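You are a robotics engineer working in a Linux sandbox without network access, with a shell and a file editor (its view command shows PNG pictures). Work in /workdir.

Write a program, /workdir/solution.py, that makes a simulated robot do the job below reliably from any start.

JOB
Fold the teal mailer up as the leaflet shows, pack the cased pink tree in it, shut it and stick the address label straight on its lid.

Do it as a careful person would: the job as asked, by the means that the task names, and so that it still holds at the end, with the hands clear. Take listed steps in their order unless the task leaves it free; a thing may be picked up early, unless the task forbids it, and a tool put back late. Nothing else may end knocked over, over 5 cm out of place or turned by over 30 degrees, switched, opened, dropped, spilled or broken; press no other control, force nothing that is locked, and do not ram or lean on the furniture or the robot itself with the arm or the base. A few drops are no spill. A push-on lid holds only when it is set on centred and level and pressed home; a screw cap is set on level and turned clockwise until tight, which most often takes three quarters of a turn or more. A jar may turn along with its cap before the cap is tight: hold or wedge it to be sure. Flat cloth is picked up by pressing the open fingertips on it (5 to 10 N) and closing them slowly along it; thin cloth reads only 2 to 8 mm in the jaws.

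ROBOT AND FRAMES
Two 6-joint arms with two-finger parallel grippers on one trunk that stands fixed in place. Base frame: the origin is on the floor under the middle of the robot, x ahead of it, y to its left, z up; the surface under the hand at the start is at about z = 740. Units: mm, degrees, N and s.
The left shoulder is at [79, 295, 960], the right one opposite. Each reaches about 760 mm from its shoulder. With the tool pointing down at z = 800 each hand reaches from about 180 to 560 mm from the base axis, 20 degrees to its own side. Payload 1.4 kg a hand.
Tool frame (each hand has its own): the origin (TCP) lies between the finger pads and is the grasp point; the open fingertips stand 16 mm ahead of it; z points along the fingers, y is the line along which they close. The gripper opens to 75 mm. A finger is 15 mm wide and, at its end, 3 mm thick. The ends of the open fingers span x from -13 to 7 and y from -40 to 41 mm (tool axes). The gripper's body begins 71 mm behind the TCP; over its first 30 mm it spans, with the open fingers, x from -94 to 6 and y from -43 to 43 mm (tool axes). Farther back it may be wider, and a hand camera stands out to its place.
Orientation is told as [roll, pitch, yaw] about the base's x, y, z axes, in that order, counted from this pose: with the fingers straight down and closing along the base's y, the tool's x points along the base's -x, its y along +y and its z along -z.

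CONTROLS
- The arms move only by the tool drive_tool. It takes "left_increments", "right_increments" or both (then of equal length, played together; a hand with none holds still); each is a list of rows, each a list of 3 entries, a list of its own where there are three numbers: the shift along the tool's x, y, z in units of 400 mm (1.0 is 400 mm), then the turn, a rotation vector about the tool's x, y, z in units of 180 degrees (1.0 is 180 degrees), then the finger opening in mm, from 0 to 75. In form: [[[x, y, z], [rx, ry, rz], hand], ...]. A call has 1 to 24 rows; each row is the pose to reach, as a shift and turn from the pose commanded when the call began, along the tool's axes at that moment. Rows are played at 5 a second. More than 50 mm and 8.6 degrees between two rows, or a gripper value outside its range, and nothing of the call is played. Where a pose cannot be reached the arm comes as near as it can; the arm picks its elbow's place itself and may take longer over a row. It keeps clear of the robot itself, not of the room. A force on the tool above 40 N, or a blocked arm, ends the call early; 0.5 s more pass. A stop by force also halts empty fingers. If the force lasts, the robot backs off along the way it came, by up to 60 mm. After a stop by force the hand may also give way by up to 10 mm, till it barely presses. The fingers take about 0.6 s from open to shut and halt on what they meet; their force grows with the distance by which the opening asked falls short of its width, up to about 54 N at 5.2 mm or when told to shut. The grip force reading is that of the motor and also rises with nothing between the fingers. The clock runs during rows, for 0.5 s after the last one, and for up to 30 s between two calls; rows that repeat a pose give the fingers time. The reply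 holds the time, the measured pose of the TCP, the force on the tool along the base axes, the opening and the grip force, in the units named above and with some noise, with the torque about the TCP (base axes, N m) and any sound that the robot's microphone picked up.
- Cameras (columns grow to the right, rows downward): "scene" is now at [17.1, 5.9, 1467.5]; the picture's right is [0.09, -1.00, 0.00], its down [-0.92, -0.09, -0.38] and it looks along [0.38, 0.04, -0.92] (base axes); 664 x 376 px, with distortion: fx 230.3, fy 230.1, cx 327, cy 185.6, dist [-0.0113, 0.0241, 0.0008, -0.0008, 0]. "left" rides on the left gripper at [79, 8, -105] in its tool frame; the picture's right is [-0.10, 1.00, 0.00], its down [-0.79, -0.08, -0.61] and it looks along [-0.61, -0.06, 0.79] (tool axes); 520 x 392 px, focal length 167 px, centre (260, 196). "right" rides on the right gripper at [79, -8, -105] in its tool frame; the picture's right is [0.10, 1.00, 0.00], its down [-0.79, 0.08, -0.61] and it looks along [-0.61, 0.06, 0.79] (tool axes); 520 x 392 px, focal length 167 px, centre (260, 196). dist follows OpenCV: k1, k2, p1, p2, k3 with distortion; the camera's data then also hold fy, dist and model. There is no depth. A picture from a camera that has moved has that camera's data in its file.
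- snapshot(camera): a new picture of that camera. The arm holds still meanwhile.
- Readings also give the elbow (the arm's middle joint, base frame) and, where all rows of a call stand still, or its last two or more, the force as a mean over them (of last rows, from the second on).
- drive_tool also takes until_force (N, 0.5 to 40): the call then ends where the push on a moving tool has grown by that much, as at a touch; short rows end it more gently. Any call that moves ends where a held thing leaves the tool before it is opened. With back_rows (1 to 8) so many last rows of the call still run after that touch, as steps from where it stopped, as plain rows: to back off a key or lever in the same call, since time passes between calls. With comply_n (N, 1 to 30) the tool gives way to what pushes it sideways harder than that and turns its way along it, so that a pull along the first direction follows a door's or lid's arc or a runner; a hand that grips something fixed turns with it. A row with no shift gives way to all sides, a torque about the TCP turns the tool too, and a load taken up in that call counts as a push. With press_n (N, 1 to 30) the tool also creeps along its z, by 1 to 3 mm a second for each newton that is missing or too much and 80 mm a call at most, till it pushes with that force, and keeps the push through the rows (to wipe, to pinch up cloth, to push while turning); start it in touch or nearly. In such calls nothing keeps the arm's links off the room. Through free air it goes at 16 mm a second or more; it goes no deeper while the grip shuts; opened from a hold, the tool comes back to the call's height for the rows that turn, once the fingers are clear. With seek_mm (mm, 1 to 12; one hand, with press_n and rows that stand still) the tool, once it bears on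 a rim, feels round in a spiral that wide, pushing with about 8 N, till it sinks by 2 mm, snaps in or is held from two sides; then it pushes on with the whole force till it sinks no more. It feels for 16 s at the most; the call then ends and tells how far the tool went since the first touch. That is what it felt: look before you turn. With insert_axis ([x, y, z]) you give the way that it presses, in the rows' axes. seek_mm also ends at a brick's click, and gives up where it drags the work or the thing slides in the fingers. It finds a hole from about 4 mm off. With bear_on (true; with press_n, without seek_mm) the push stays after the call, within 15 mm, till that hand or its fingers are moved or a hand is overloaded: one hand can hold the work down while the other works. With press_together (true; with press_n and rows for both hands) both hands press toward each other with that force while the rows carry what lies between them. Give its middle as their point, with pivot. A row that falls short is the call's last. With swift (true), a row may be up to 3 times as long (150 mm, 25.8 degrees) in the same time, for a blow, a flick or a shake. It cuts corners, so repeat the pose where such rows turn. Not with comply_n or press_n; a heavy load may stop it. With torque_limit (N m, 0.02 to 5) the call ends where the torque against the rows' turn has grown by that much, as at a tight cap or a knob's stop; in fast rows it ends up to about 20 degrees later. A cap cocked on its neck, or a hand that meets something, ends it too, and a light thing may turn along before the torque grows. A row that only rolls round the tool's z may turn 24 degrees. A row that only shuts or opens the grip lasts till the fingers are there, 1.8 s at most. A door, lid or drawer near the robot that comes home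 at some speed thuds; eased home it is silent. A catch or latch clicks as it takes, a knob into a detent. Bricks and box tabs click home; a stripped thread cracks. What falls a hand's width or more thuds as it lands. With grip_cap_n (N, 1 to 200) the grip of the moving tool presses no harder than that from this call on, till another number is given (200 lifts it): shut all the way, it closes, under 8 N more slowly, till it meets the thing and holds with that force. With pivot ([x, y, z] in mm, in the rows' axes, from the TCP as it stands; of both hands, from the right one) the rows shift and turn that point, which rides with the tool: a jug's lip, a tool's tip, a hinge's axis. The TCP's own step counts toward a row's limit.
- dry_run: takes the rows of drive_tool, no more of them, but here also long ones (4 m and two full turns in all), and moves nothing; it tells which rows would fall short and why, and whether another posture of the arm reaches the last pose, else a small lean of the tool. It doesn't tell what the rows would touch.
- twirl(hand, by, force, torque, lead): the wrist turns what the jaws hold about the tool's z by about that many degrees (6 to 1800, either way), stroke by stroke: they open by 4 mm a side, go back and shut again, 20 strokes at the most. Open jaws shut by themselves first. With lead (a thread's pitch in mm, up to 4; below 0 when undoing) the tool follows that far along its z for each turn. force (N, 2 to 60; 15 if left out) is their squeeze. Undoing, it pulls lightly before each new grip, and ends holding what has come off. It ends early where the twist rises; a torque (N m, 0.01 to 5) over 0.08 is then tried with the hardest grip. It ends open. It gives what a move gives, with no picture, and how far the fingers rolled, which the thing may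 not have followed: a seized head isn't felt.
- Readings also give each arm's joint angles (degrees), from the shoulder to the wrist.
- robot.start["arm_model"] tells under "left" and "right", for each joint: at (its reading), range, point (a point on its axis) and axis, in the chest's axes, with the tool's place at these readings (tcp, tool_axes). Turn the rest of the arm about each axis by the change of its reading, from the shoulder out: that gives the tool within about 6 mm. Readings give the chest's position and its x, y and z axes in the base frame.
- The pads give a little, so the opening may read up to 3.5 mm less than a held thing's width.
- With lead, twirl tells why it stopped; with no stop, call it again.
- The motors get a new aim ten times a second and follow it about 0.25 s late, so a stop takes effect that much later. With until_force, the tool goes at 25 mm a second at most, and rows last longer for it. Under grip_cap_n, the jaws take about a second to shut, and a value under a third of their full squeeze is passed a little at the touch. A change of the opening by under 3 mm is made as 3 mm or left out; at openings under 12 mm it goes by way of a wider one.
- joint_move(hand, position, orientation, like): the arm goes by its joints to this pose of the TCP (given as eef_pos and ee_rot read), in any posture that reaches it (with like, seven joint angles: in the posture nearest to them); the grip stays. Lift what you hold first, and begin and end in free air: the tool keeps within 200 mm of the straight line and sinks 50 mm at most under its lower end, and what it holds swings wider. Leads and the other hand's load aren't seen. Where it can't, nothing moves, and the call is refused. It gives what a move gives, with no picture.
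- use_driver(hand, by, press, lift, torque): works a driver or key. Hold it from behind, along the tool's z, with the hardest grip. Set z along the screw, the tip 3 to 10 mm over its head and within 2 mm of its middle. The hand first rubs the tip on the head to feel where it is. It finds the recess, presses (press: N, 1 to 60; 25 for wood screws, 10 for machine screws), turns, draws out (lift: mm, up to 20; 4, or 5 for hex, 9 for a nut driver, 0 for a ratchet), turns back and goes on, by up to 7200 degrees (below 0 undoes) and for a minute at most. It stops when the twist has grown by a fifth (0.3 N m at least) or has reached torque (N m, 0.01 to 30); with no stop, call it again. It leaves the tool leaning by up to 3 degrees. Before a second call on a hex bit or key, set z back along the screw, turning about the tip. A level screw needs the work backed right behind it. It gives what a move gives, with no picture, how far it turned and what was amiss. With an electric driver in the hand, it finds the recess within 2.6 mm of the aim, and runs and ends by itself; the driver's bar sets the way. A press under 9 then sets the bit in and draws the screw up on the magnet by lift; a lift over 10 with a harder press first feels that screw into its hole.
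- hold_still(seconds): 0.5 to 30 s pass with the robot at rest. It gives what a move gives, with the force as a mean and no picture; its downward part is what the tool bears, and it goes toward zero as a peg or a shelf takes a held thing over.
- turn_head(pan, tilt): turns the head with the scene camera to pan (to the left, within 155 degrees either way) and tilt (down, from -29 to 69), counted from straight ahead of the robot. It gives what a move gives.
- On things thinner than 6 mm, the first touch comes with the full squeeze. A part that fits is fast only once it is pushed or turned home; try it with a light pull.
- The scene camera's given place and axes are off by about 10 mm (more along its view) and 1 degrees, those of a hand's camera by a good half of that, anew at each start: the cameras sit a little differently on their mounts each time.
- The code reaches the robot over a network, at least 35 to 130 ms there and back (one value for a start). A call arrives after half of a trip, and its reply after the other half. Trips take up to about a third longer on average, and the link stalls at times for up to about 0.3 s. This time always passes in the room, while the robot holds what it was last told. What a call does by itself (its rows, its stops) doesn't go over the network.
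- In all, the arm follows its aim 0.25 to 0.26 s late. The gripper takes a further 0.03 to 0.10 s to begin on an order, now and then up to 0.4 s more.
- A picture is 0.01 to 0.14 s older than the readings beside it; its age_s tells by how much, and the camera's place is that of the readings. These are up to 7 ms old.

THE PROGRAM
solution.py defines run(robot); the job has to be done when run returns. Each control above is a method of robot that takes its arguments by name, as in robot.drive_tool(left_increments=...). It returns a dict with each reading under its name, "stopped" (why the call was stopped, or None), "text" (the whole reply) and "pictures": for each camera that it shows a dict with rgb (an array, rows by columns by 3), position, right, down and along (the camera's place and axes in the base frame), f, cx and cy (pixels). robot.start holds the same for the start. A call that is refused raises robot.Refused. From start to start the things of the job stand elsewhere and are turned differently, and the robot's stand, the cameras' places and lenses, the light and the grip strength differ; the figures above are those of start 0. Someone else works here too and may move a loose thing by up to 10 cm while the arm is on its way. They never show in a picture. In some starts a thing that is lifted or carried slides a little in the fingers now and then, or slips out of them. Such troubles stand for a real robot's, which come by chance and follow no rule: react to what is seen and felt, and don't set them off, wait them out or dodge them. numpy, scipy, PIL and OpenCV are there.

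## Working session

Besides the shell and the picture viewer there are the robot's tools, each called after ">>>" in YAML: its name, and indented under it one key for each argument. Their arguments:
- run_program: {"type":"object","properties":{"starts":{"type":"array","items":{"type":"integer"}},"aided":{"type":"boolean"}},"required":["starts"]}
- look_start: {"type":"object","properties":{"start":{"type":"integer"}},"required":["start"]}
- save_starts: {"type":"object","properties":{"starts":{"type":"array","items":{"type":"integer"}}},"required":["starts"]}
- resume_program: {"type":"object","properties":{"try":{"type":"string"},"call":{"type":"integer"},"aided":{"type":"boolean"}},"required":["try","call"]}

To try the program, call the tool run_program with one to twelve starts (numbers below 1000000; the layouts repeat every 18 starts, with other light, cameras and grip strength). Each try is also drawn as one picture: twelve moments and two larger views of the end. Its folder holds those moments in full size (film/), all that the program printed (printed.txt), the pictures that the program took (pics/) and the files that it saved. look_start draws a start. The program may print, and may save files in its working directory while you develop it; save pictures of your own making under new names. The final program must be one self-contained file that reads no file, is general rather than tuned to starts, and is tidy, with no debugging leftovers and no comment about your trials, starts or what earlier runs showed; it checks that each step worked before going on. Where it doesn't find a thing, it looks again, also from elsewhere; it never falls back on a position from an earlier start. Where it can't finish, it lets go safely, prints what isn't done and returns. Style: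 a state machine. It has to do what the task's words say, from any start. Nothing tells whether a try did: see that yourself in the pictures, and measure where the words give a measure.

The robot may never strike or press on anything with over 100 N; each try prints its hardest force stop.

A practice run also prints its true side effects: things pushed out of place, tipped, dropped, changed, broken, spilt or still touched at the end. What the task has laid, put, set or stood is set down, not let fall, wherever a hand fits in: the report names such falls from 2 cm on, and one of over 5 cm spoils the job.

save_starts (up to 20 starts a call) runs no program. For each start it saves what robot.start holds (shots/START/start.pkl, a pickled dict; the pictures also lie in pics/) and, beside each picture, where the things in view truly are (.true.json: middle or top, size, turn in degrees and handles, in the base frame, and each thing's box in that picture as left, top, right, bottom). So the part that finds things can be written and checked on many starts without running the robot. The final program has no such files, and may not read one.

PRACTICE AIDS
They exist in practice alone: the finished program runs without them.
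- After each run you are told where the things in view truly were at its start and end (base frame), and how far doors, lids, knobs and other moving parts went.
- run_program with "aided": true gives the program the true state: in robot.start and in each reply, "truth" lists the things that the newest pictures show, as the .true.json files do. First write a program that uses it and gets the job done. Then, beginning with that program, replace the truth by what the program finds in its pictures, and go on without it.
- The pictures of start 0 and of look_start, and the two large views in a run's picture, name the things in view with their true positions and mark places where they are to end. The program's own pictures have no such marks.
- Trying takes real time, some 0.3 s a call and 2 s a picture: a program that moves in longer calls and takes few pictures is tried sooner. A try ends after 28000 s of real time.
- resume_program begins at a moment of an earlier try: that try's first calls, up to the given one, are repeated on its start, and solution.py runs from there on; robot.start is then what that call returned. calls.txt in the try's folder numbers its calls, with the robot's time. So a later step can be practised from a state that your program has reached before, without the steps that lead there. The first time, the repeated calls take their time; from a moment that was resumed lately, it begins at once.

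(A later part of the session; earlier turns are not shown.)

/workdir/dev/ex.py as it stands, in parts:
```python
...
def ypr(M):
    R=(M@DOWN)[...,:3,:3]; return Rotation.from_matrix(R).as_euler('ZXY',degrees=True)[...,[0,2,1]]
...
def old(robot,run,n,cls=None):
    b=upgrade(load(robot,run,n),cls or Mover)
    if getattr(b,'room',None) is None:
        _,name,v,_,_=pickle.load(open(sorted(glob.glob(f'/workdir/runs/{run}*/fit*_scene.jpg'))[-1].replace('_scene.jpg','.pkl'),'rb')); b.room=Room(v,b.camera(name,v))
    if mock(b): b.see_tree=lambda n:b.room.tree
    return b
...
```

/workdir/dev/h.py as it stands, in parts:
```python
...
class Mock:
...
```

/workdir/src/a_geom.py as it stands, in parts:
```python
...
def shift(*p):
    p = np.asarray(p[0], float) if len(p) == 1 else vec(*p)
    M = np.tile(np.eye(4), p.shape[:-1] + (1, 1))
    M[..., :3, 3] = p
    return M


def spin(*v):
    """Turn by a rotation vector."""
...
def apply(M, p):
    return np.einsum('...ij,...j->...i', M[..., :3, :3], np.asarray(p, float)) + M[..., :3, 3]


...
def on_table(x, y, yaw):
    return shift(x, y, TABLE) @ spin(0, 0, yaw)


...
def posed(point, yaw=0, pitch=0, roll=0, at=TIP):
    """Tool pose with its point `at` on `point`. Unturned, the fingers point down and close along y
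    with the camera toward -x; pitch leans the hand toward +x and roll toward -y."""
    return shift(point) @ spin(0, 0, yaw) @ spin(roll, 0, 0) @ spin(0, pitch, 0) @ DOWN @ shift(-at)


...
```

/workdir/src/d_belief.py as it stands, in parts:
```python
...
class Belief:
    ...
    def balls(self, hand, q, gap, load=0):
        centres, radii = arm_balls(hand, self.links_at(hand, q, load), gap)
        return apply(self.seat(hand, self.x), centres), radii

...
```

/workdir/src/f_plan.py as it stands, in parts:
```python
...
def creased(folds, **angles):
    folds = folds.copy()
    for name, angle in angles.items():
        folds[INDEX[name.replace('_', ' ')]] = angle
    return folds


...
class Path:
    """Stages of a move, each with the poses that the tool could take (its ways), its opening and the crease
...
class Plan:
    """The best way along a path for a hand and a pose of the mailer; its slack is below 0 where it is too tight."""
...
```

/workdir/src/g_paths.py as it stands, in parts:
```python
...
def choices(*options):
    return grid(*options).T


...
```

```bash
cd /workdir; cat src/h_hands.py src/i_case.py src/j_mover.py
```

```text
from contextlib import suppress
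from g_paths import *

# ---------------------------------------------------------------------------
# Single actions of the hands
# ---------------------------------------------------------------------------

NOBODY = (np.array([[0, 0, 1e4]]), np.zeros(1))
FOLLOWED = 0.8   # share of a dragging fingertip's way that the card follows


def rest_angle(bend):
    """Where a crease comes to rest after a bend."""
    return max(0.64 * (bend - 10), 0)


def bending(angles):
    """The share of a full bend's moment that a crease takes on its way from the first of these angles."""
    return (np.maximum(angles - angles[0], 0) / (140 - angles[0])) ** 0.7


class Hands(Body):
    def folds(self, side):
        """The crease angles, with that side named left."""
        return self.belief.folds[SAME_SIDE[side]]

    def park(self, hand):
        self.travel(hand, posed((300, 430 * SIDE[hand], 1020), 25 * SIDE[hand], -20))

    def approach(self, plan):
        """Go to the first pose of a plan, and look from there to place the hand exactly."""
        self.travel(plan.hand, plan.poses[0], plan.path.gaps[0])
        self.look(plan.hand)
        self.arms[plan.hand].contact = plan.contact
        self.settle(plan.hand, plan.poses[0])

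    def follow(self, plan, first, last, gap=None, **options):
        gap = plan.path.gaps[first:last] if gap is None else gap
        return self.go(plan.hand, plan.poses[first:last], gap, **options)

    def bear(self, hand, newtons):
        self.go(hand, self.aim(hand), force=pressing(newtons), rest=1)

    def withdraw(self, hand, distance=30):
        self.go(hand, self.aim(hand) @ shift(0, 0, -distance))

    def hold(self, plan):
        self.approach(plan)
        self.follow(plan, 1, 2, pace=8)
        self.bear(plan.hand, plan.path.press)

    def lag(self, hand, direction):
        """How far the tool trails its aim along a direction, and the push that would make up for it."""
        arm = self.arms[hand]
        lag = (apply(self.aim(hand), arm.contact) - apply(self.tool(hand), arm.contact)) @ direction
        lever = levers(hand, arm.q, apply(arm.measured, arm.contact)) @ direction
        return lag, lag / (1e3 * lever ** 2 @ (1 / STIFFNESS + np.radians(FLEX)))

    def strive(self, hand, poses, gaps, pushes, limit=8.0, ways=None):
        """Follow poses against about these forces along the way; push more or less as the tool trails or leads.
        Returns how far it trails at the end."""
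        arm, extra = self.arms[hand], 0.0
        if ways is None:
            ways = unit(np.diff(apply(np.concatenate([[self.aim(hand)], poses]), arm.contact), axis=0))
        steps = list(zip(poses, np.broadcast_to(gaps, len(poses)), np.broadcast_to(pushes, len(poses)), ways))
        for i, (pose, gap, push, way) in enumerate(steps + 3 * steps[-1:]):
            self.go(hand, pose, gap, np.clip(push + extra, -1, limit) * way, pace=10, turn=4, rest=1)
            lag, missing = self.lag(hand, way)
            extra = np.clip(extra + 0.8 * missing, -1 - push, limit - push)
            if i >= len(steps) - 1 and lag < 1.2:
                break
        return lag

    def drag(self, plans, boxes):
        """Slide the mailer through these poses under a fingertip of each hand. The tips slip a little,
        so each part of the way begins with a look."""
        for plan in plans:
            self.hold(plan)
        for i, box in enumerate([*boxes, boxes[-1], boxes[-1]]):
            start, strokes = self.belief.box, {}
            miss = spot(inv(start) @ box)
            if i >= len(boxes) and norm(miss * (1, 1, 2.5)) < 7:
                break
            tips = np.array([apply(self.tool(plan.hand), TIP) for plan in plans])
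            for plan, tip, way in zip(plans, tips, (carry(box @ inv(start), tips) - tips) / FOLLOWED):
                pose = shift(way) @ nudge(vec(0, 0, 0, 0, 0, miss[2]), apply(self.aim(plan.hand), TIP))
                force = plan.path.press * (0.5 * way / max(norm(way), 8) - (0, 0, 1))
                strokes[plan.hand] = Stroke([self.aim(plan.hand), pose @ self.aim(plan.hand)], force=force)
            self.move(strokes, pace=10, turn=3, rest=1)
            moved = tips + FOLLOWED * (np.array([apply(self.tool(plan.hand), TIP) for plan in plans]) - tips)
            turn = wrap(atand(*(moved[1] - moved[0])[1::-1]) - atand(*(tips[1] - tips[0])[1::-1]))
            self.belief.expect_box(shift(moved.mean(0)) @ spin(0, 0, turn) @ shift(-tips.mean(0)) @ start, 4, 2.5)
            if not any(self.look(camera).good for camera in ('scene', *SIDE)):
                break
        for plan in plans:
            self.let_go(plan.hand)
        self.belief.expect_box(None, 2, 1)

    def let_go(self, hand, height=15):
        """Take the push off a fingertip where it is, and lift it."""
        here = self.tool(hand)
        self.go(hand, [here, shift(0, 0, height) @ here], rest=1)

    def take_card(self, plan):
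        """Shut the fingers on the card at a plan's second pose."""
        self.approach(plan)
        self.follow(plan, 1, 2, pace=10, rest=1)
        self.grip(plan.hand, 12, rest=0, grip_cap_n=45)
        self.grip(plan.hand, 0, rest=4)
        if not 1 < self.arms[plan.hand].opening < 9:
            raise Trouble('the fingers have missed the card')

    def release(self, hand, gap=26, distance=40):
        self.go(hand, self.tool(hand))
        self.grip(hand, gap, rest=2, grip_cap_n=200)
        self.withdraw(hand, distance)

    def steer(self, plan, boxes):
        """Slide the mailer through these poses by its front wall."""
        self.take_card(plan)
        hold = inv(self.belief.box) @ self.aim(plan.hand)
        self.go(plan.hand, boxes @ hold, pace=15, turn=4, rest=1)
        self.settle(plan.hand)
        self.belief.expect_box(boxes[-1], 4, 3)
        self.release(plan.hand)

    def pinch(self, plan):
        """Crease a flat panel, so that its edge stands off the table; tells if the edge followed."""
        hand, arm, gaps = plan.hand, self.arms[plan.hand], plan.path.gaps
        self.approach(plan)
        self.settle(hand, plan.poses[1])
        self.follow(plan, 2, 3)
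        self.bear(hand, plan.path.press)
        self.grip(hand, gaps[3], rest=1, grip_cap_n=14)
        inward = unit(apply(plan.poses[2], arm.contact) - apply(plan.poses[2], arm.contact * (1, -1, 1)))
        force = plan.path.press * (0.15 * inward - (0, 0, 1))
        held = False
        with suppress(Slip):
            self.follow(plan, 3, -3, force=force, turn=2.5)
            if arm.opening > gaps[-1] + 0.7:
                self.follow(plan, -3, None, force=force, turn=3, rest=10)
            held = arm.opening > gaps[-1] + 0.7
            self.go(hand, self.tool(hand))
        self.grip(hand, 75, rest=1, grip_cap_n=200)
        self.go(hand, [shift(0, 0, 10) @ self.tool(hand), plan.poses[0]])
        return held

    def roll(self, plan, crease, stiffness=0):
        """Take a panel between the fingers, bend it over, bring it back to its rest and let go.
        The stiffness is the force that a full bend takes at the plan's point of contact."""
        hand, angles = plan.hand, plan.path.folds[:, INDEX[crease]]
        top = angles.argmax() + 1
        self.take_card(plan)
        if stiffness:
            self.strive(hand, plan.poses[2:top], 0, stiffness * bending(angles[2:top]))
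        else:
            self.follow(plan, 2, top, gap=0, force=pressing(2), pace=15, turn=4)
        self.wait(10)
        self.follow(plan, top, -1, gap=0, pace=15, turn=4)
        self.grip(hand, plan.path.gaps[-1], grip_cap_n=200)
        self.follow(plan, -1, None)

    def poke(self, plan, crease, stiffness):
        """Push a panel round with a fingertip, and ease it back."""
        angles = plan.path.folds[:, INDEX[crease]]
        self.approach(plan)
        self.strive(plan.hand, plan.poses[1:], 0, stiffness * bending(angles[1:]), limit=3 * stiffness)
        self.wait(5)
        self.go(plan.hand, plan.poses[angles > rest_angle(angles[-1]) - 15][::-1], pace=10)
        self.withdraw(plan.hand, 35)

    def roll_side(self, plan):
        hand, gaps, poses = plan.hand, plan.path.gaps, plan.poses
        self.approach(plan)
        self.follow(plan, 1, 3, pace=10)
        normals = np.array([frame_of('left inner', folds)[:3, 2] for folds in plan.path.folds]) * (1, SIDE[plan.side], 1)
        normals = normals @ self.belief.box[:3, :3].T
        outward = normals[:, 2] < 0
        outward[:normals[:, 2].argmin()] = False
        ways = np.where(outward[:, None], (0, 0, -1), normals)
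        pushes = 3 * np.where(outward, -normals[:, 2], 1)
        self.grip(hand, 0, rest=0, grip_cap_n=25)
        self.strive(hand, plan.poses[3:-2], gaps[3:-2], pushes[3:-2], 9, ways[3:-2])
from h_hands import *

# ---------------------------------------------------------------------------
# Moving the tree's case
# ---------------------------------------------------------------------------

CASE_BALLS = np.c_[grid((-35, -12, 12, 35), (-10, 10), (18, 24)), np.full(16, 18)]
WORK_CENTRE = np.array([380, 50])


class CaseHandler(Hands):
    def see_tree(self, name):
        view = self.snapshot(name)
        return find_tree(view, self.camera(name, view))

    def case_plan(self, target):
        """The best way to bring the case to a pose, or None."""
        tree, box = self.room.tree, self.belief.box
        path, self.room.tree = case_path(self.belief.folds, inv(box) @ tree, inv(box) @ target), None
        plans = [Plan(self, hand, 'left', path, box, self.balls(OTHER[hand])) for hand in SIDE]
        self.room.tree = tree
        return min((plan for plan in plans if plan.slack > -2), key=lambda plan: plan.cost, default=None)

    def lay_bys(self):
        """Free places for the case, those farthest from the work first."""
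        places = on_table(*grid(np.arange(self.room.edge + 45, 680, 15), np.arange(100, 520, 15), np.arange(0, 180, 15)).T)
        rim = carry(places, np.vstack([outline(54, 30, 20, 5), outline(22, 48, 20, 3)]))
        card = card_distance(self.belief.box @ folded(self.belief.folds), rim).min(0)
        free = np.minimum(self.room.obstacles(rim, tree=False), card - 10).min(1)
        away = norm(rim[..., :2] - WORK_CENTRE).min(1)
        order = np.argsort(-np.minimum(away, 380) - np.minimum(free, 40))
        order = order[(free[order] > 12) & (rim[order, :, 0].min(1) > self.room.edge + 12)]
        holds = places[order, None] @ posed((0, 0, 25), *choices((0, 180), (-30, 0, 30)), at=PAD)
        order = order[joint_margin(self.belief.joints('left', holds)).max(1) > 8]
        return places[order]

    def move_case(self, target):
        """Pick the case up where it is seen to lie, and set it down at a pose."""
        for _ in range(5):
            plan = self.case_plan(target)
            if plan is None:
                raise Trouble('no hand can move the case')
            hand, arm, believed = plan.hand, self.arms[plan.hand], self.room.tree
            self.travel(hand, plan.poses[0], 75)
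            self.settle(hand)
            seen = self.see_tree(hand)
            if seen is None:
                raise Trouble('the case is not where it was')
            self.room.tree = seen
            if norm(spot(inv(believed) @ seen)) < 8:
                break
        poses = plan.poses
        grasp = self.room.tree @ inv(believed) @ poses[1]
        self.go(hand, [grasp @ shift(0, 0, -45), grasp], pace=12, rest=1)
        self.grip(hand, 0, rest=6, grip_cap_n=18)
        if not 45 < arm.opening < 60:
            raise Trouble('the fingers have missed the case')
        self.room.tree, inside = None, inv(poses[2]) @ target
        arm.held = np.c_[carry(inside, CASE_BALLS[:, :3]), CASE_BALLS[:, 3]]
        self.go(hand, shift(0, 0, 20) @ grasp, pace=10)
        self.travel(hand, shift(0, 0, 20) @ poses[2])
        self.settle(hand, shift(0, 0, 8) @ poses[2])
        self.go(hand, poses[2], force=pressing(2), pace=5, rest=1)
        self.go(hand, self.tool(hand))
        self.grip(hand, 66, rest=3, grip_cap_n=200)
        arm.held, self.room.tree = arm.held[:0], target
        self.go(hand, poses[3])
from scipy.sparse import csgraph, csr_array
from i_case import *

# ---------------------------------------------------------------------------
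# Bringing the mailer to where the hands can work on it
# ---------------------------------------------------------------------------

SPACING = np.array([20.0, 20.0, 10.0])
LATTICE = (np.arange(240, 521, SPACING[0]), np.arange(-160, 241, SPACING[1]), np.arange(-180, 180, SPACING[2]))
SPOTS = grid(*LATTICE)
BOXES = on_table(*SPOTS.T)
EFFORT = np.array([1, 1, 2.5])   # mm of a fingertip's way for a mm or a degree of the mailer's
DRAG_POINTS = np.array([(0, 115, CARD), (0, -115, CARD), (-25, 0, CARD), (175, 50, CARD), (175, -50, CARD)])


def difference(spots, start):
    d = spots - start
    return vec(d[..., 0], d[..., 1], wrap(d[..., 2]))


def lattice_links():
    """Pairs of neighbouring spots."""
    index = np.arange(len(SPOTS)).reshape([len(axis) for axis in LATTICE])
    pairs = np.vstack([np.c_[index.ravel(), np.roll(index, step, (0, 1, 2)).ravel()]
                       for step in grid(*3 * [(-1, 0, 1)]).astype(int) if step.any()])
    return pairs[(abs(difference(SPOTS[pairs[:, 0]], SPOTS[pairs[:, 1]])) <= SPACING).all(1)]


LINKS = lattice_links()


class Mover(CaseHandler):
    def free_round(self, boxes, folds):
        """How far the mailer at these poses is from other things, or from tipping off the table."""
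        points = apply(folded(folds)[RIM_PANEL[::5]], RIM[::5])
        support = carry(boxes, grid((-25, 25), (-60, 60), [0]))[..., 0].min(-1) - self.room.edge
        things = [self.room.obstacles(carry(part, points)).min(-1) for part in np.array_split(boxes, 1 + len(boxes) // 2000)]
        return np.minimum(np.concatenate(things), support)

    def routes(self):
        """Room round the mailer at each spot, the cost of getting there, and the spot before."""
        free = self.free_round(BOXES, self.belief.folds)
        toll = 1 + 4 * np.exp(-np.maximum(free, -12) / 8) + 1e3 * (free < -8)
        near = norm(difference(SPOTS, spot(self.belief.box)) * EFFORT)
        first = np.flatnonzero(near < near.min() + 20)
        lengths = np.r_[norm(difference(*SPOTS[LINKS.T]) * EFFORT), near[first] + 1]
        sources, targets = np.r_[LINKS[:, 0], 0 * first + len(SPOTS)], np.r_[LINKS[:, 1], first]
        graph = csr_array((lengths * toll[targets], (sources, targets)), 2 * (len(SPOTS) + 1,))
        cost, before = csgraph.dijkstra(graph, indices=len(SPOTS), return_predecessors=True)
        return free, cost[:-1], before

    def route(self, goal, before):
        """Poses from the present one to a spot, smoothed and evenly spaced."""
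        chain = [goal]
        while before[chain[0]] < len(SPOTS):
            chain.insert(0, before[chain[0]])
        spots = np.vstack([spot(self.belief.box), SPOTS[chain]])
        spots[:, 2] = np.unwrap(spots[:, 2], period=360)
        spots[1:-1] = (spots[:-2] + 2 * spots[1:-1] + spots[2:]) / 4
        way = np.r_[0, np.cumsum(norm(np.diff(spots, axis=0) * EFFORT))]
        marks = np.linspace(0, way[-1], int(way[-1] / 35) + 2)
        return on_table(*[np.interp(marks, way, column) for column in spots.T])

    def drag_plans(self, boxes):
        """Plans for a fingertip of each hand on the flat card, well apart, or None."""
        folds, stages = self.belief.folds, np.concatenate([boxes[:1], boxes])
        tips = carry(boxes, DRAG_POINTS)
        flat = (abs(DRAG_POINTS[:, 0]) < 59) | (self.belief.fold('back') < 4)
        usable = np.flatnonzero(flat & (tips[..., 0].min(0) > self.room.edge + 15))
        awkward = abs(tips[..., 0] - 400).max(0)
        pairs = [(a, b) for a in usable for b in usable if (tips[:, a, 1] - tips[:, b, 1]).min() > 50]
        pairs.sort(key=lambda p: awkward[list(p)].sum() - 1.5 * norm(DRAG_POINTS[p[0]] - DRAG_POINTS[p[1]]))
        for pair in pairs[:4]:
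            plans, others = [], NOBODY
            for hand, point in zip(SIDE, DRAG_POINTS[list(pair)]):
                path = hold_path(folds, [point], ('bottom', 'lid', 'left outer', 'right outer'), 7, 42, len(boxes))
                plans.append(Plan(self, hand, 'left', path, stages, others))
                if plans[-1].slack < 0:
                    break
                others = plans[-1].balls()
            else:
                return plans

    def steer_plan(self, boxes):
        plans = [Plan(self, hand, hand, handle_path(self.folds(hand), len(boxes)), np.concatenate([boxes[:1], boxes]),
                      self.balls(OTHER[hand])) for hand in SIDE]
        return min((plan for plan in plans if plan.slack >= 0), key=lambda plan: plan.cost, default=None)

    def advance(self, boxes):
        """Move the mailer along as much of a route as the hands can follow in one go; tells if that was all of it."""
        upright = self.belief.fold('front') > 60
        for count in range(min(len(boxes), 12 if upright else 5), 1, -1):
            plans = (self.steer_plan if upright else self.drag_plans)(boxes[:count])
            if plans:
                (self.steer if upright else self.drag)(plans, boxes[1:count])
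                return count == len(boxes)
        raise Trouble('no hand can move the mailer')

    def holder(self, plan):
        """A plan for the other hand to hold the mailer down meanwhile: on a side that lies flat or is locked,
        or on the bottom."""
        folds, points = self.belief.folds, [(0, -50, CARD), (0, 50, CARD)]
        for side, s in SIDE.items():
            if np.ptp(plan.path.folds[:, SAME_SIDE[plan.side][INDEX[f'{side} inner']]]) == 0:
                if self.belief.fold(f'{side} outer') < 8:
                    points += [(-20, 115 * s, CARD), (20, 115 * s, CARD), (0, 135 * s, CARD)]
                elif self.belief.fold(f'{side} inner') > 80:
                    points += [(x, 84.7 * s, WALL) for x in (-30, 0)]
        touching = ['bottom'] + [f'{side} {part}' for side in SIDE for part in ('outer', 'top', 'inner')]
        path = hold_path(folds, points, touching, passing=plan.path.folds[1::2, SAME_SIDE[plan.side]])
        others = [np.concatenate(part) for part in zip(*plan.balls()[::2])]
        return Plan(self, OTHER[plan.hand], 'left', path, self.belief.box, tuple(others))
```

```bash
cd /workdir; cat dev/h.py dev/ex.py dev/x6.py; cat dev/x8.py; cat dev/x10.py
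```

```text
"development harness: logging, checkpoints, truth"
import sys,pickle,os,time,glob,copy; sys.path[:0]=['/workdir/src','/workdir/dev']
from e_body import *
import e_body
np.set_printoptions(precision=1,suppress=True,linewidth=220)
class Logged:
    def __init__(s,robot,n=0): s.r=robot; s.n=n; s.start=robot.start; s.Refused=robot.Refused; s.truth={}; s.last=robot.start; s.note(robot.start); s.t0=time.time(); s.fresh=[]
    def note(s,r):
        s.fresh=[t['name'] for t in r.get('truth',[])]
        for t in r.get('truth',[]): s.truth[t['name']]=t
    def __getattr__(s,k):
        f=getattr(s.r,k)
        def g(**a):
            s.n+=1; r=f(**a); s.note(r)
            if 'time_s' in r: s.last=r
            for l in r['text'].split('\n'):
                if any(w in l for w in('reach','sound','heard','click','thud')): print('  !!',s.n,l[:200])
            if r.get('stopped'): print('  STOP',s.n,r['stopped'])
            return r
        return g
def short(n): return n.replace('teal mailer ','').replace('left ','L').replace('right ','R').replace(' wall','').replace('wall ','').replace(' flap','').replace('lid wing','wing').replace('front ear','fear').replace('back ear','bear')
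def tr(b,tag=''):
    R=b.robot; T=R.truth; B=b.belief
    est={short(p.name):a for p,a in zip(PANELS,B.folds)}
    tru={short(n):(t['now'],n in R.fresh) for n,t in T.items() if 'now' in t}
    if ONLY: print(R.n,tag,'|',*[f"{n} {tru[n][0]:.0f}" for n in ONLY if n in tru],T.get('teal mailer',{}).get('tilt')); return
    s=' '.join(f"{n} {tru[n][0]:.0f}/{a:.0f}" if tru.get(n,(0,0))[1] else f"{n} ?/{a:.0f}" for n,a in est.items() if max(abs(tru[n][0]) if tru.get(n,(0,0))[1] else 0,abs(a))>2.5)
    m=T.get('teal mailer') if 'teal mailer' in R.fresh else None
    print(R.n,tag,'|',s,'|',(f"box {m['centre']} {wrap(m['yaw']+90):.0f} tilt {m['tilt']}" if m else ''),'est',spot(B.box))
def tip(b,h,tag='',at=TIP):
    M=inv(b.belief.box)@b.tool(h); A=inv(b.belief.box)@b.aim(h); r=b.robot.last
    print(b.robot.n,tag,h[0],'tip',apply(M,at),'err',apply(M,at)-apply(A,at),'F',np.array(r.get(h+'_mean force',r[h+'_ft_force'])),'gap',r[h+'_finger_gap'],r[h+'_grasp_force'])
def draw(view,fit,z=1):
    im=cv2.resize(view.rgb[...,::-1].clip(0,255).astype(np.uint8),None,fx=z,fy=z,interpolation=cv2.INTER_CUBIC)
    if fit.rims:
        for u,g in zip(fit.rims.pixels,fit.agrees): cv2.circle(im,tuple(int(v) for v in (u+.5)*z),1 if z>1 else 0,(0,255,255) if g else (0,0,255),-1)
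    return im
_look=Body.look
def look(s,name,view=None,guesses=()):
    R=s.robot
    if not isinstance(R,Logged): return _look(s,name,view,guesses)
    view=view or s.snapshot(name)
    if getattr(R.r,'mock',0) is True: return NoFit()
    s.robot=None; pickle.dump((s,name,view,R.truth,R.fresh),open(f'fit{R.n:03d}.pkl','wb')); s.robot=R
    f=_look(s,name,view,guesses)
    cv2.imwrite(f'fit{R.n:03d}_{name}.jpg',draw(view,f,2))
    if VERB[0] or f.share<.6: print('   fit',R.n,name,f'{f.share:.2f}',f.agrees.sum())
    if VERB[0]: tr(s)
    return f
VERB=[1]
Body.look=look
def mark(b,tag=''):
    if getattr(b.robot.r,'mock',0) is True: return
    R=b.robot; b.robot=None; pickle.dump(b,open(f'ck{R.n}.pkl','wb')); b.robot=R; print('## mark',R.n,tag,f"t={R.last.get('time_s',0):.0f} real={time.time()-R.t0:.0f}")
def load(robot,run,n):
    f=glob.glob(f'/workdir/runs/{run}*/ck{n}.pkl')+glob.glob(f'/workdir/runs/{run}*/fit{n:03d}.pkl'); b=pickle.load(open(f[0],'rb'))
    if isinstance(b,tuple): b=b[0]
    b.robot=Logged(robot,n); return b
Arm.contact=TIP
class Refused(Exception): pass
class Mock:
    "perfectly tracking robot without pictures"
    Refused=Refused; mock=True; case=False
    def __init__(s): s.start=pickle.load(open('/workdir/shots/8/start.pkl','rb')); s.t=0; s.rows=[]; s.b=None; s.cmd={h:Arm(h,s.start).command for h in SIDE}; s.gap={h:75 for h in SIDE}
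    def reply(s):
        r={'time_s':s.t,'stopped':None,'text':''}
        for h in SIDE:
            M=s.cmd[h]
            if s.b and norm(s.b.arms[h].force)>0: M=forward(h,s.b.arms[h].goal)
            r.update({h+'_eef_pos':M[:3,3],h+'_ee_rot':Rotation.from_matrix((M@DOWN)[:3,:3]).as_euler('xyz',degrees=True),h+'_finger_gap':max(s.gap[h],50 if s.case else 2.2),h+'_ft_force':[0,0,0],h+'_grasp_force':0})
        return r
    def hold_still(s,seconds): s.t+=seconds; return s.reply()
    def turn_head(s,**k): return s.reply()
    def snapshot(s,camera):
        p=dict(s.start['pictures'][camera])
        if camera in SIDE:
            C=s.cmd[camera]@Arm(camera,s.start).given_mount; p.update(position=C[:3,3],right=C[:3,0],down=C[:3,1],along=C[:3,2])
        return {'pictures':{camera:p},'text':''}
    def drive_tool(s,**k):
        if 'grip_cap_n' in k: s.case=k['grip_cap_n']==18
        for h in SIDE:
            R=k.get(h+'_increments')
            if not R: continue
            assert len(R)<=24
            M=np.array([s.cmd[h]@shift(np.array(r[0])*400)@spin(np.array(r[1])*180) for r in R]); q=inverse(h,M)
            c,rad=arm_balls(h,q,np.array([r[2] for r in R])); d=((c@PLATE[:,:3].T+PLATE[:,3]).max(-1)-rad).min()
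            if s.b:
                cl=s.b.clearance(h,s.b.arms[h].goal,R[-1][2])
                if cl[1]<-2 or cl[3]<-8: print('  MOCK clear',h,cl)
            if joint_margin(q).min()<1.5 or d<3: print('  MOCK limit',h,joint_margin(q).min().round(1),'plate',d.round(1),q[joint_margin(q).argmin()])
            s.cmd[h]=M[-1]; s.gap[h]=R[-1][2]
        s.t+=.2*len(R or k.get('left_increments'))+.5; return s.reply()
class NoFit:
    share=1.;good=True;agrees=np.ones(99,bool);rims=None;change=np.zeros(23);gain=np.zeros((59,23));prior=spread=np.eye(23)
    def support(s,n): return 50,50
_load=load
def load(robot,run,n):
    b=_load(robot,run,n)
    if getattr(robot,'mock',0) is True: robot.b=b; robot.cmd={h:b.arms[h].command for h in SIDE}
    return b
def sol(mod): open('/workdir/solution.py','w').write(f"import sys; sys.path.insert(0,'/workdir/dev')\nfrom {mod} import run\n")
def upgrade(b,cls): b.__class__=cls; return b
def snap(b,tag=''): b.snapshot('scene'); tr(b,tag)
ONLY=[]
from h import *
from g_paths import *
BN=['fing']*FINGERS+['body']*16+['motor']+['wrist']*3+['brack']*4+['cam']+['upper']*5+['fore']*5+['link']*3
def why(b,hand,p,box,others,ways=None,side=None):
    side=side or hand; passing=[f[SAME_SIDE[side]] for f in p.passing]
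    q=b.belief.joints(hand,box@MIRROR[side]@p.poses@MIRROR[side])
    for w in ([None] if p.free else range(q.shape[1]) if ways is None else ways):
        out=[]
        for i in range(len(q)):
            qq=q[i,ways[i] if p.free else w]; m=np.minimum(qq-Q_MIN,Q_MAX-qq); m[2]=min(m[2],(qq[2]-FOREARM_RISE-12)/2)
            c,r=b.belief.balls(hand,qq,p.gaps[i]); card=card_distance(box@folded(p.folds[i][SAME_SIDE[side]]),c); card[SAME_SIDE[side][[INDEX[n] for n in p.touching]],:FINGERS]=99
            for st in passing: card=np.minimum(card,card_distance(box@folded(st),c))
            sp=np.stack([card.min(0),*b.distances(c,others)])-r-ROOM_NEEDED; k,j=np.unravel_index(sp.argmin(),sp.shape)
            if m.min()<4: out.append(f'{i}:J{m.argmin()+1}={qq[m.argmin()]:.0f}')
            elif sp.min()<0: out.append(f"{i}:{BN[j]}-{[short(PANELS[card[:,j].argmin()].name),'room','plate','other'][k]}{sp.min():.0f}")
        print('  way',w,*out)
def ypr(M):
    R=(M@DOWN)[...,:3,:3]; return Rotation.from_matrix(R).as_euler('ZXY',degrees=True)[...,[0,2,1]]
def wrench(b,h,point):
    "force and moment that the tool exerts at a point, from the joints' deflection"
    a=b.arms[h]; L=levers(h,a.q,apply(forward(h,a.q),point)); L2=[levers(h,a.q,apply(forward(h,a.q),point)+1000*e)-L for e in np.eye(3)]
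    ax=np.stack([L2[1][:,2],L2[2][:,0],L2[0][:,1]],1)
    return np.linalg.solve(np.c_[L,ax],a.load)
def st(b,h,tag='',at=None):
    at=b.arms[h].contact if at is None else at; I=inv(b.belief.box); M=I@b.tool(h); A=I@b.aim(h); w=wrench(b,h,at); R=I[:3,:3]
    print(b.robot.n,tag,h[0],apply(M,at),'err',apply(M,at)-apply(A,at),rotvec(M@inv(A)),'F',R@w[:3],'M',(R@w[3:]*100).round(),'gap',b.arms[h].opening,b.robot.last[h+'_grasp_force'])
def plan(b,h,p,box=None,others=None,side=None):
    box=b.belief.box if box is None else box; others=others or b.balls(OTHER[h])
    pl=Plan(b,h,side or h,p,box,others); print('plan',h,side or '',f'slack {pl.slack:.1f} cost {pl.cost:.1f}',ypr(pl.local[[1,-1]]).round().tolist() if pl.cost<1e6 else '')
    if pl.slack<0 and np.ndim(box)==2: why(b,h,p,box,others,(pl.ways if p.free else pl.ways[:1]) if pl.cost<1e6 else [0],side)
    return pl
from j_mover import *
def drag(b,W):
    S=spot(b.belief.box); t=np.linspace(0,1,2+int(norm((np.array(W)-S)*(1,1,2.2))/35))[:,None]; B=on_table(*(S+t*(np.array(W)-S)).T); BB=np.r_[B[:1],B]
    P=[]; o=NOBODY
    for h in SIDE:
        P.append(plan(b,h,hold_path(b.folds(h),[(0,115,CARD)],('left outer','left top'),7,35,len(B)),BB,o)); o=P[0].balls()
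    b.drag(P,B[1:]); snap(b,'dragged')
    for h in SIDE: b.park(h)
    b.look('scene'); tr(b)
def holder(b,h,p,pts=((-20,115,CARD),(20,115,CARD),(0,135,CARD)),touch=('left outer','left top')):
    o=OTHER[h]; pl=plan(b,h,p,others=NOBODY)
    balls=tuple(np.concatenate(x) for x in zip(*pl.balls()[::2]))
    return pl,plan(b,o,hold_path(b.folds(o),pts,touch,passing=[f[SAME_SIDE['right']] for f in p.folds[1::2]]),others=balls)
_lag=Hands.lag
def lag(s,h,d):
    r=_lag(s,h,d)
    if VERB[0]>1 and not getattr(s.robot.r,'mock',0) is True: [s.snapshot(c) for c in CAMS]; s.robot.fresh=list(s.robot.truth) if len(CAMS)>1 else s.robot.fresh; tr(s,f'lag {r[0]:.1f} push {norm(s.arms[h].force):.1f} gap {s.arms[h].opening} tip {apply(inv(s.belief.box)@s.tool(h),TIP)}')
    return r
Hands.lag=lag
def after(b,h,slide=3,**folds):
    for n,(a,s) in folds.items(): b.belief.expect_fold(n.replace('_',' '),a,s)
    b.belief.expect_box(None,slide,slide*.6)
    for k in h.split(): b.park(k)
    b.look('scene'); tr(b)
_play=Body.play
WATCH=[]
def play(s,tracks,*a,**k):
    r=_play(s,tracks,*a,**k)
    if WATCH and not getattr(s.robot.r,'mock',0) is True:
        for h in tracks: st(s,h)
        for c in WATCH:
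            if c in ('scene',*SIDE): s.snapshot(c); tr(s) if c==WATCH[-1] and VERB[0]>1 else 0
    return r
Body.play=play

_pi=Path.__init__
def pi(s,stages,touching=(),*a,**k): _pi(s,stages,touching,*a,**k); s.touching=touching
Path.__init__=pi
Arm.held=np.zeros((0,4))
def old(robot,run,n,cls=None):
    b=upgrade(load(robot,run,n),cls or Mover)
    if getattr(b,'room',None) is None:
        _,name,v,_,_=pickle.load(open(sorted(glob.glob(f'/workdir/runs/{run}*/fit*_scene.jpg'))[-1].replace('_scene.jpg','.pkl'),'rb')); b.room=Room(v,b.camera(name,v))
    if mock(b): b.see_tree=lambda n:b.room.tree
    return b
def mock(b): return getattr(b.robot.r,'mock',0) is True
def steer(b,W,hands=SIDE):
    S=spot(b.belief.box); t=np.linspace(0,1,2+int(norm((np.array(W)-S)*(1,1,2.2))/35))[:,None]; B=on_table(*(S+t*(np.array(W)-S)).T)
    pl=min((plan(b,h,handle_path(b.folds(h),len(B)),np.r_[B[:1],B]) for h in hands),key=lambda p:p.cost)
    b.steer(pl,B[1:]); after(b,pl.hand,1)
def where(b,steps,top=6,folds=None):
    "steps: list of (name, [(hand,side,path)...]); progressive filter"
    t=time.time(); free,cost,before=b.routes(); k=np.flatnonzero((free>8)&(cost<5e3)&(abs(SPOTS[:,2])<=50)); L=np.full(len(k),99.)
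    for name,opts in steps:
        l=np.max([p.leeway(b,h,s,BOXES[k]) for h,s,p in opts],0); print(name,(l>0).sum(),'of',len(k),f'{time.time()-t:.0f}s',SPOTS[k[l>0]].min(0,initial=999),SPOTS[k[l>0]].max(0,initial=-999))
        if not (l>0).any(): break
        k,L=k[l>0],np.minimum(L,l)[l>0]
    o=np.argsort(cost[k]/40-np.minimum(L,10))[:top]; print(np.c_[SPOTS[k[o]],L[o],cost[k[o]]].round().tolist())
    return k[o],before
def opts(b,f,sides=SIDE,folds=None,hands=SIDE):
    F=b.belief.folds if folds is None else folds; out=[]
    for s in sides:
        p=f(F[SAME_SIDE[s]]); out+=[(h,s,p) for h in hands]
    return out
def best(b,O):
    P=[Plan(b,h,s,p,b.belief.box,NOBODY) for h,s,p in O]; pl=min(P,key=lambda p:p.cost+1e3*(p.slack<0)); print('BEST',pl.hand,pl.side,[round(p.slack) for p in P],f'{pl.cost:.1f}',ypr(pl.local[[1,-1]]).round().tolist()); return pl
def holder2(b,pl,pts=((-20,115,CARD),(20,115,CARD),(0,135,CARD),(0,60,CARD)),touch=('left outer','left top','bottom')):
    o=OTHER[pl.hand]; p=pl.path; F=[f[SAME_SIDE[pl.side]][SAME_SIDE[o]] for f in p.folds[1::2]]
    balls=tuple(np.concatenate(x) for x in zip(*pl.balls()[::2]))
    return plan(b,o,hold_path(b.folds(o),pts,touch,passing=F),others=balls)
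def holder2(b,pl):
    t=time.time(); ho=b.holder(pl); print('holder',ho.hand,f'{ho.slack:.1f} {ho.cost:.1f}',apply(ho.local[1],TIP),ypr(ho.local[1]).round(),f'{time.time()-t:.1f}s'); return ho
CAMS=['scene']
from ex import *
import json
def truth_of(robot):
    T={t['name']:t for t in robot.start['truth']}
    return T
def keep(b,name,tag):
    v=b.snapshot(name); R=b.robot; b.robot=None; pickle.dump((b,name,v,R.truth,R.fresh),open(f'{tag}.pkl','wb')); b.robot=R; return v
def run(robot):
    b=Hands(Logged(robot)); VERB[0]=0; T=b.robot.truth
    for h,s in SIDE.items():
        b.travel(h,posed((420,250*s,1020),pitch=-45)); shots=[]
        for g in (0,40,75):
            b.grip(h,g); shots.append((b.snapshot(h),b.arms[h].opening))
        b.arms[h].mount,sh=fit_mount(b.arms[h].given_mount,shots)
        if sh<.8: print('mount',sh)
        b.park(h)
    v=keep(b,'scene','scene0'); sc,W=find_blank(v,v.given,lambda p:p[:,0]<185); b.belief.expect_box(W); b.look('scene',v)
    c=apply(b.belief.box,(30,0,0))
    for h,s in SIDE.items():
        for x,y,z,yaw,pitch,roll in ((20,60,150,-20,-10,0),(-20,60,110,-80,-15,20),(0,30,100,-80,-15,-25),(20,40,90,30,-10,-20),(30,0,80,-20,-30,25),(-40,90,90,-120,0,0)):
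            M=posed(c+(x,s*y,z),s*yaw,pitch,s*roll)
            q=b.belief.joints(h,M)
            if joint_margin(q)<5 or b.clearance(h,q,75).min()<10: continue
            b.travel(h,M); b.look(h)
        b.park(h)
    keep(b,'scene','scene1'); mark(b)
    for h,n,dy in (('left','cased pink tree',0),('right','address label',90)):
        t=T[n]; P=np.array(t['centre'])
        for k,z in enumerate((150,75)):
            M=np.array([posed(P+(0,0,z),t['yaw']+dy+f,p,r) for f in (0,180) for p in (0,-15,15,-30,30,-45) for r in (0,-15,15,-30,30)])
            q=b.belief.joints(h,M); ok=(joint_margin(q)>5)&(b.clearance(h,q,75).min(-1)>8)
            if not ok.any(): print('none',n,z); continue
            b.travel(h,M[np.argmax(ok*(2-M[:,2,2]))]); keep(b,h,f'{h}{k}')
        b.park(h)
from ex import *
def run(robot):
    b=old(robot,'050',277); VERB[0]=0; B=b.belief
    steer(b,(380,-60,20))
    pl=best(b,opts(b,lambda f:back_roll(f,140)))
    ho=holder2(b,pl); b.hold(ho); b.roll(pl,'back',3.4); b.let_go(ho.hand)
    after(b,'left right',3,back=(80,8),lid=(3,5),left_wing=(5,8)); mark(b,'back')
    steer(b,(380,60,0)); mark(b,'steered'); VERB[0]=2
    for w in ('back','front'):
        pl=best(b,opts(b,lambda f:ear_poke(f,w),['left'])); ho=holder2(b,pl)
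        b.hold(ho); b.poke(pl,f'left {w} ear',1.8); b.let_go(ho.hand)
        after(b,'left right',2,**{f'left_{w}_ear':(80,10)}); mark(b,w)
from ex import *
def run(robot):
    b=old(robot,'025',39); VERB[0]=0; B=b.belief; ONLY[:]='Louter Ltop Linner Router Rtop Rinner'.split()
    for h in ('left','right','left'):
        pl=best(b,opts(b,side_pinch,[h],None,[h])); print(b.pinch(pl)); b.snapshot(h); tr(b)
        B.expect_fold(f'{h} top',18,8); B.expect_fold(f'{h} inner',5,8); B.expect_box(None,2,1); b.look(h); b.park(h); b.look('scene'); print(B.folds)
```

```bash
cd /workdir; ls runs | tail -8; ls runs/055_start8 runs/055_start8/film runs/055_start8/pics | head -80; cat runs/055_start8/printed.txt | tail -40; ls w
```

```text
049_start5
049_start7
050_start8
051_start8
052_start8
053_start8
054_start8
055_start8
runs/055_start8:
calls.txt
ck580.pkl
film
film.png
pics
printed.txt
solution.py

runs/055_start8/film:
00_808s.png
01_851s.png
02_865s.png
03_872s.png
04_878s.png
05_885s.png
06_885s.png
07_892s.png
08_898s.png
09_905s.png
10_911s.png
11_911s.png

runs/055_start8/pics:
608_right.json
608_right.png
611_scene.json
611_scene.png
612_right.json
612_right.png
615_scene.json
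615_scene.png
616_right.json
616_right.png
619_scene.json
619_scene.png
620_right.json
620_right.png
623_scene.json
623_scene.png
624_right.json
624_right.png
627_scene.json
627_scene.png
628_right.json
628_right.png
631_scene.json
631_scene.png
632_right.json
632_right.png
635_scene.json
635_scene.png
636_right.json
636_right.png
639_scene.json
639_scene.png
640_right.json
640_right.png
552 lag -0.3 push 4.0 gap 26.0 tip [ 9.3 73.7 46.2] | front 75 back 75 Lfear 92 Lbear 92 Louter 91 Ltop 22 Linner 115 0
556 lag -0.6 push 4.0 gap 19.6 tip [ 9.1 77.9 46. ] | front 78 back 77 Lfear 89 Lbear 90 Louter 90 Ltop 33 Linner 117 0
560 lag 0.0 push 4.0 gap 10.2 tip [ 9.5 82.  46. ] | front 81 back 77 Lfear 90 Lbear 90 Louter 90 Ltop 48 Linner 124 0
564 lag 0.1 push 4.0 gap 8.0 tip [ 8.2 82.9 45.4] | front 82 back 77 Lfear 90 Lbear 90 Louter 90 Ltop 57 Linner 122 0
568 lag 0.1 push 4.0 gap 8.0 tip [ 8.3 83.3 45.3] | front 82 back 77 Lfear 90 Lbear 90 Louter 90 Ltop 58 Linner 122 0
572 lag 0.0 push 4.0 gap 8.0 tip [ 8.4 83.2 45.3] | front 82 back 77 Lfear 90 Lbear 90 Louter 90 Ltop 58 Linner 122 0
576 lag 0.1 push 4.0 gap 8.0 tip [ 8.4 83.1 45.4] | front 82 back 77 Lfear 90 Lbear 90 Louter 90 Ltop 58 Linner 122 0
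580 lag 0.1 push 4.0 gap 8.0 tip [ 8.3 83.1 45.3] | front 82 back 77 Lfear 90 Lbear 90 Louter 90 Ltop 58 Linner 122 0
## mark 580 end t=911 real=109
a.png
b.png
cal.pkl
scenes0.png
scenes1.png
scenes2.png
z0.png
```

View /workdir/runs/055_start8/film.png

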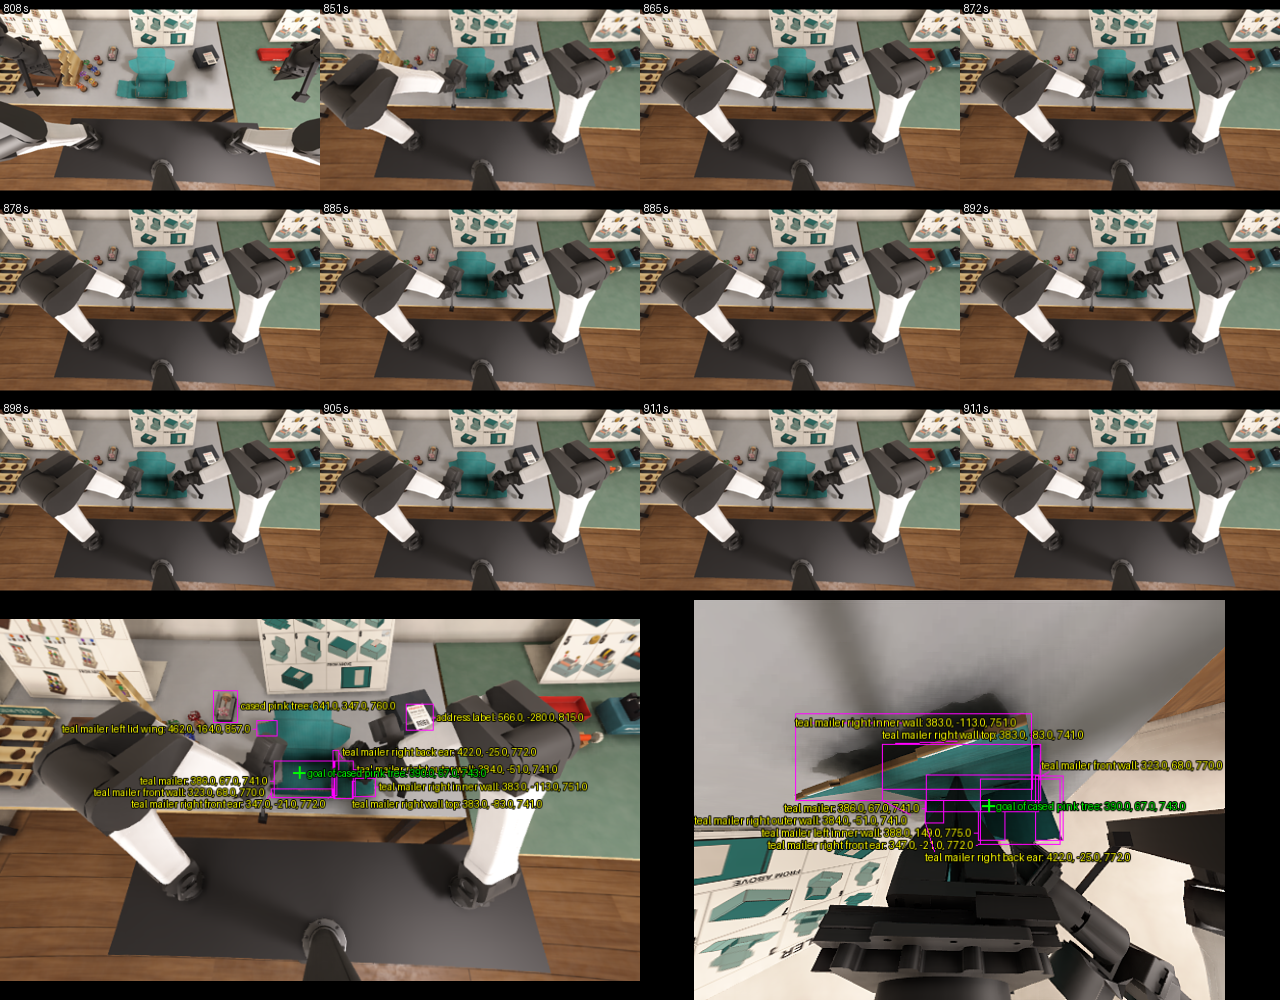

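View /workdir/runs/055_start8/pics/640_right.png

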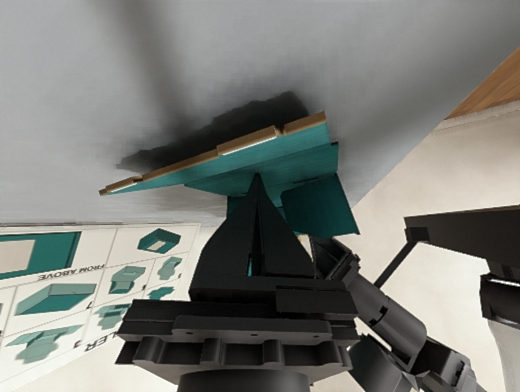

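```bash
cd /workdir; grep -h "lag" runs/053_start8/printed.txt | cut -c1-150 | head -40; cat > /tmp/a.py <<'E'
import sys; sys.path.insert(0,'/workdir/dev')
from ex import *
b=old(Mock(),'055',580); B=b.belief
F=creased(B.folds,left_outer=90,left_top=58,left_inner=122,front=82,back=77,left_front_ear=90,left_back_ear=90)
T=('left outer','left top','left inner','left back ear','left front ear')
def press(F,xs):
    x,yaw,pitch,roll=choices(xs,(-120,-105,-90,-75,-60,60,75,90,105,120),(0,10,20),np.arange(-60,61,10))
    # lean along the ridge first, then toward the inside
    P=shift(x,82,64.5)@spin(0,roll,0)@spin(pitch,0,0)@posed((0,0,0),yaw)
    return Path([(shift(0,0,12)@P,0,F),(P,0,F)],T,press=20)
for side in ('left','right'):
  for box in ((380,60,0),(380,0,0),(400,0,0)):
    for X,pit in ((-35,-45),(-35,-30),(-25,-40),(-15,-45),(30,-10),(30,0),(20,-10)):
        g=Path(2*[(posed((X,85,25),0,pit),8,F)],T); W=on_table(*box)
        pg=Plan(b,side,side,g,W,NOBODY)
        if pg.slack<-50: print(side,box,X,pit,'grip none'); continue
        pp=Plan(b,OTHER[side],side,press(F,(35,45) if X<0 else (-35,-45)),W,pg.balls()[0])
        print(side,box,X,pit,f'grip {pg.slack:.1f} {pg.cost:.1f} press {pp.slack:.1f} {pp.cost:.1f}',(apply(pp.local[1],TIP),ypr(pp.local[1])) if pp.slack>-50 else '')
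E
python3 /tmp/a.py
```

```text
506 lag -8.3 push 3.0 gap 0.0 tip [ -2.5 181.6  47.5] | front 73 back 72 Lfear 83 Lbear 77 Louter 7 Ltop 6 Linner 33 2
509 lag -0.9 push 1.4 gap 0.0 tip [ -1.9 169.6  67.2] | front 73 back 72 Lfear 82 Lbear 77 Louter 10 Ltop 8 Linner 37 6
512 lag 3.4 push 1.2 gap 0.0 tip [  1.2 146.8  88.3] | front 73 back 72 Lfear 82 Lbear 77 Louter 15 Ltop 10 Linner 40 13
515 lag 1.3 push 1.8 gap 0.0 tip [ -0.1 107.1 102.5] | front 73 back 72 Lfear 82 Lbear 78 Louter 62 Ltop 4 Linner 25 10
518 lag -2.9 push 2.1 gap 0.0 tip [-6.2 69.4 99.2] | front 73 back 72 Lfear 90 Lbear 90 Louter 90 Ltop 5 Linner 30 0
521 lag -0.2 push 1.4 gap 37.2 tip [-1.2 69.8 95.5] | front 73 back 72 Lfear 93 Lbear 93 Louter 91 Ltop 12 Linner 44 0
524 lag 1.6 push 1.3 gap 44.4 tip [-0.2 68.1 81.8] | front 73 back 72 Lfear 95 Lbear 95 Louter 92 Ltop 15 Linner 60 0
527 lag 1.4 push 1.7 gap 47.2 tip [-0.2 67.3 68.8] | front 73 back 72 Lfear 96 Lbear 96 Louter 92 Ltop 15 Linner 78 0
530 lag 0.7 push 1.8 gap 44.2 tip [-0.3 67.5 56.1] | front 73 back 72 Lfear 91 Lbear 91 Louter 90 Ltop 13 Linner 98 0
533 lag 1.4 push 1.6 gap 41.4 tip [-1.  68.8 46.3] | front 73 back 72 Lfear 90 Lbear 90 Louter 90 Ltop 12 Linner 112 0
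536 lag 10.0 push 1.4 gap 36.2 tip [ 0.1 70.3 45.9] | front 73 back 72 Lfear 92 Lbear 91 Louter 91 Ltop 12 Linner 115 0
539 lag 17.5 push 2.7 gap 33.2 tip [10.1 70.8 46.3] | front 73 back 72 Lfear 92 Lbear 92 Louter 91 Ltop 15 Linner 115 0
542 lag 17.7 push 6.0 gap 32.8 tip [ 9.9 70.3 46.6] | front 74 back 73 Lfear 92 Lbear 92 Louter 91 Ltop 16 Linner 114 0
545 lag 17.5 push 9.0 gap 31.8 tip [ 9.9 70.8 46.4] | front 74 back 73 Lfear 92 Lbear 92 Louter 91 Ltop 16 Linner 114 0
548 lag 17.6 push 9.0 gap 30.6 tip [ 9.9 71.4 46.5] | front 74 back 74 Lfear 92 Lbear 92 Louter 91 Ltop 18 Linner 115 0
551 lag 22.6 push 0.0 gap 29.2 tip [11.9 73.5 46.4] | front 75 back 74 Lfear 92 Lbear 91 Louter 91 Ltop 19 Linner 115 0
554 lag 26.8 push 0.0 gap 27.8 tip [20.4 73.9 46.8] | front 75 back 75 Lfear 92 Lbear 92 Louter 91 Ltop 20 Linner 115 0
557 lag 26.5 push 0.0 gap 26.6 tip [20.3 74.7 46.6] | front 76 back 75 Lfear 92 Lbear 92 Louter 91 Ltop 22 Linner 116 0
left (380, 60, 0) -35 -45 grip none
left (380, 60, 0) -35 -30 grip -0.2 33.4 press -99.0 1000000.0 
left (380, 60, 0) -25 -40 grip -1.6 33.8 press -99.0 1000000.0 
left (380, 60, 0) -15 -45 grip 0.4 2.9 press -99.0 1000000.0 
left (380, 60, 0) 30 -10 grip none
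left (380, 60, 0) 30 0 grip none
left (380, 60, 0) 20 -10 grip none
left (380, 0, 0) -35 -45 grip none
left (380, 0, 0) -35 -30 grip -0.2 33.3 press -99.0 1000000.0 
left (380, 0, 0) -25 -40 grip -1.6 33.7 press -99.0 1000000.0 
left (380, 0, 0) -15 -45 grip 0.4 2.7 press -99.0 1000000.0 
left (380, 0, 0) 30 -10 grip none
left (380, 0, 0) 30 0 grip none
left (380, 0, 0) 20 -10 grip none
left (400, 0, 0) -35 -45 grip none
left (400, 0, 0) -35 -30 grip -0.2 32.9 press -99.0 1000000.0 
left (400, 0, 0) -25 -40 grip -1.6 33.2 press -99.0 1000000.0 
left (400, 0, 0) -15 -45 grip 0.4 2.4 press -99.0 1000000.0 
left (400, 0, 0) 30 -10 grip none
left (400, 0, 0) 30 0 grip none
left (400, 0, 0) 20 -10 grip none
right (380, 60, 0) -35 -45 grip none
right (380, 60, 0) -35 -30 grip -0.2 33.3 press -99.0 1000000.0 
right (380, 60, 0) -25 -40 grip -1.6 33.7 press -99.0 1000000.0 
right (380, 60, 0) -15 -45 grip 0.4 2.7 press -99.0 1000000.0 
right (380, 60, 0) 30 -10 grip none
right (380, 60, 0) 30 0 grip none
right (380, 60, 0) 20 -10 grip none
right (380, 0, 0) -35 -45 grip none
right (380, 0, 0) -35 -30 grip -0.2 33.3 press -99.0 1000000.0 
right (380, 0, 0) -25 -40 grip -1.6 33.7 press -99.0 1000000.0 
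right (380, 0, 0) -15 -45 grip 0.4 2.7 press -99.0 1000000.0 
right (380, 0, 0) 30 -10 grip none
right (380, 0, 0) 30 0 grip none
right (380, 0, 0) 20 -10 grip none
right (400, 0, 0) -35 -45 grip none
right (400, 0, 0) -35 -30 grip -0.2 32.9 press -99.0 1000000.0 
right (400, 0, 0) -25 -40 grip -1.6 33.2 press -99.0 1000000.0 
right (400, 0, 0) -15 -45 grip 0.4 2.4 press -99.0 1000000.0 
right (400, 0, 0) 30 -10 grip none
right (400, 0, 0) 30 0 grip none
right (400, 0, 0) 20 -10 grip none
```

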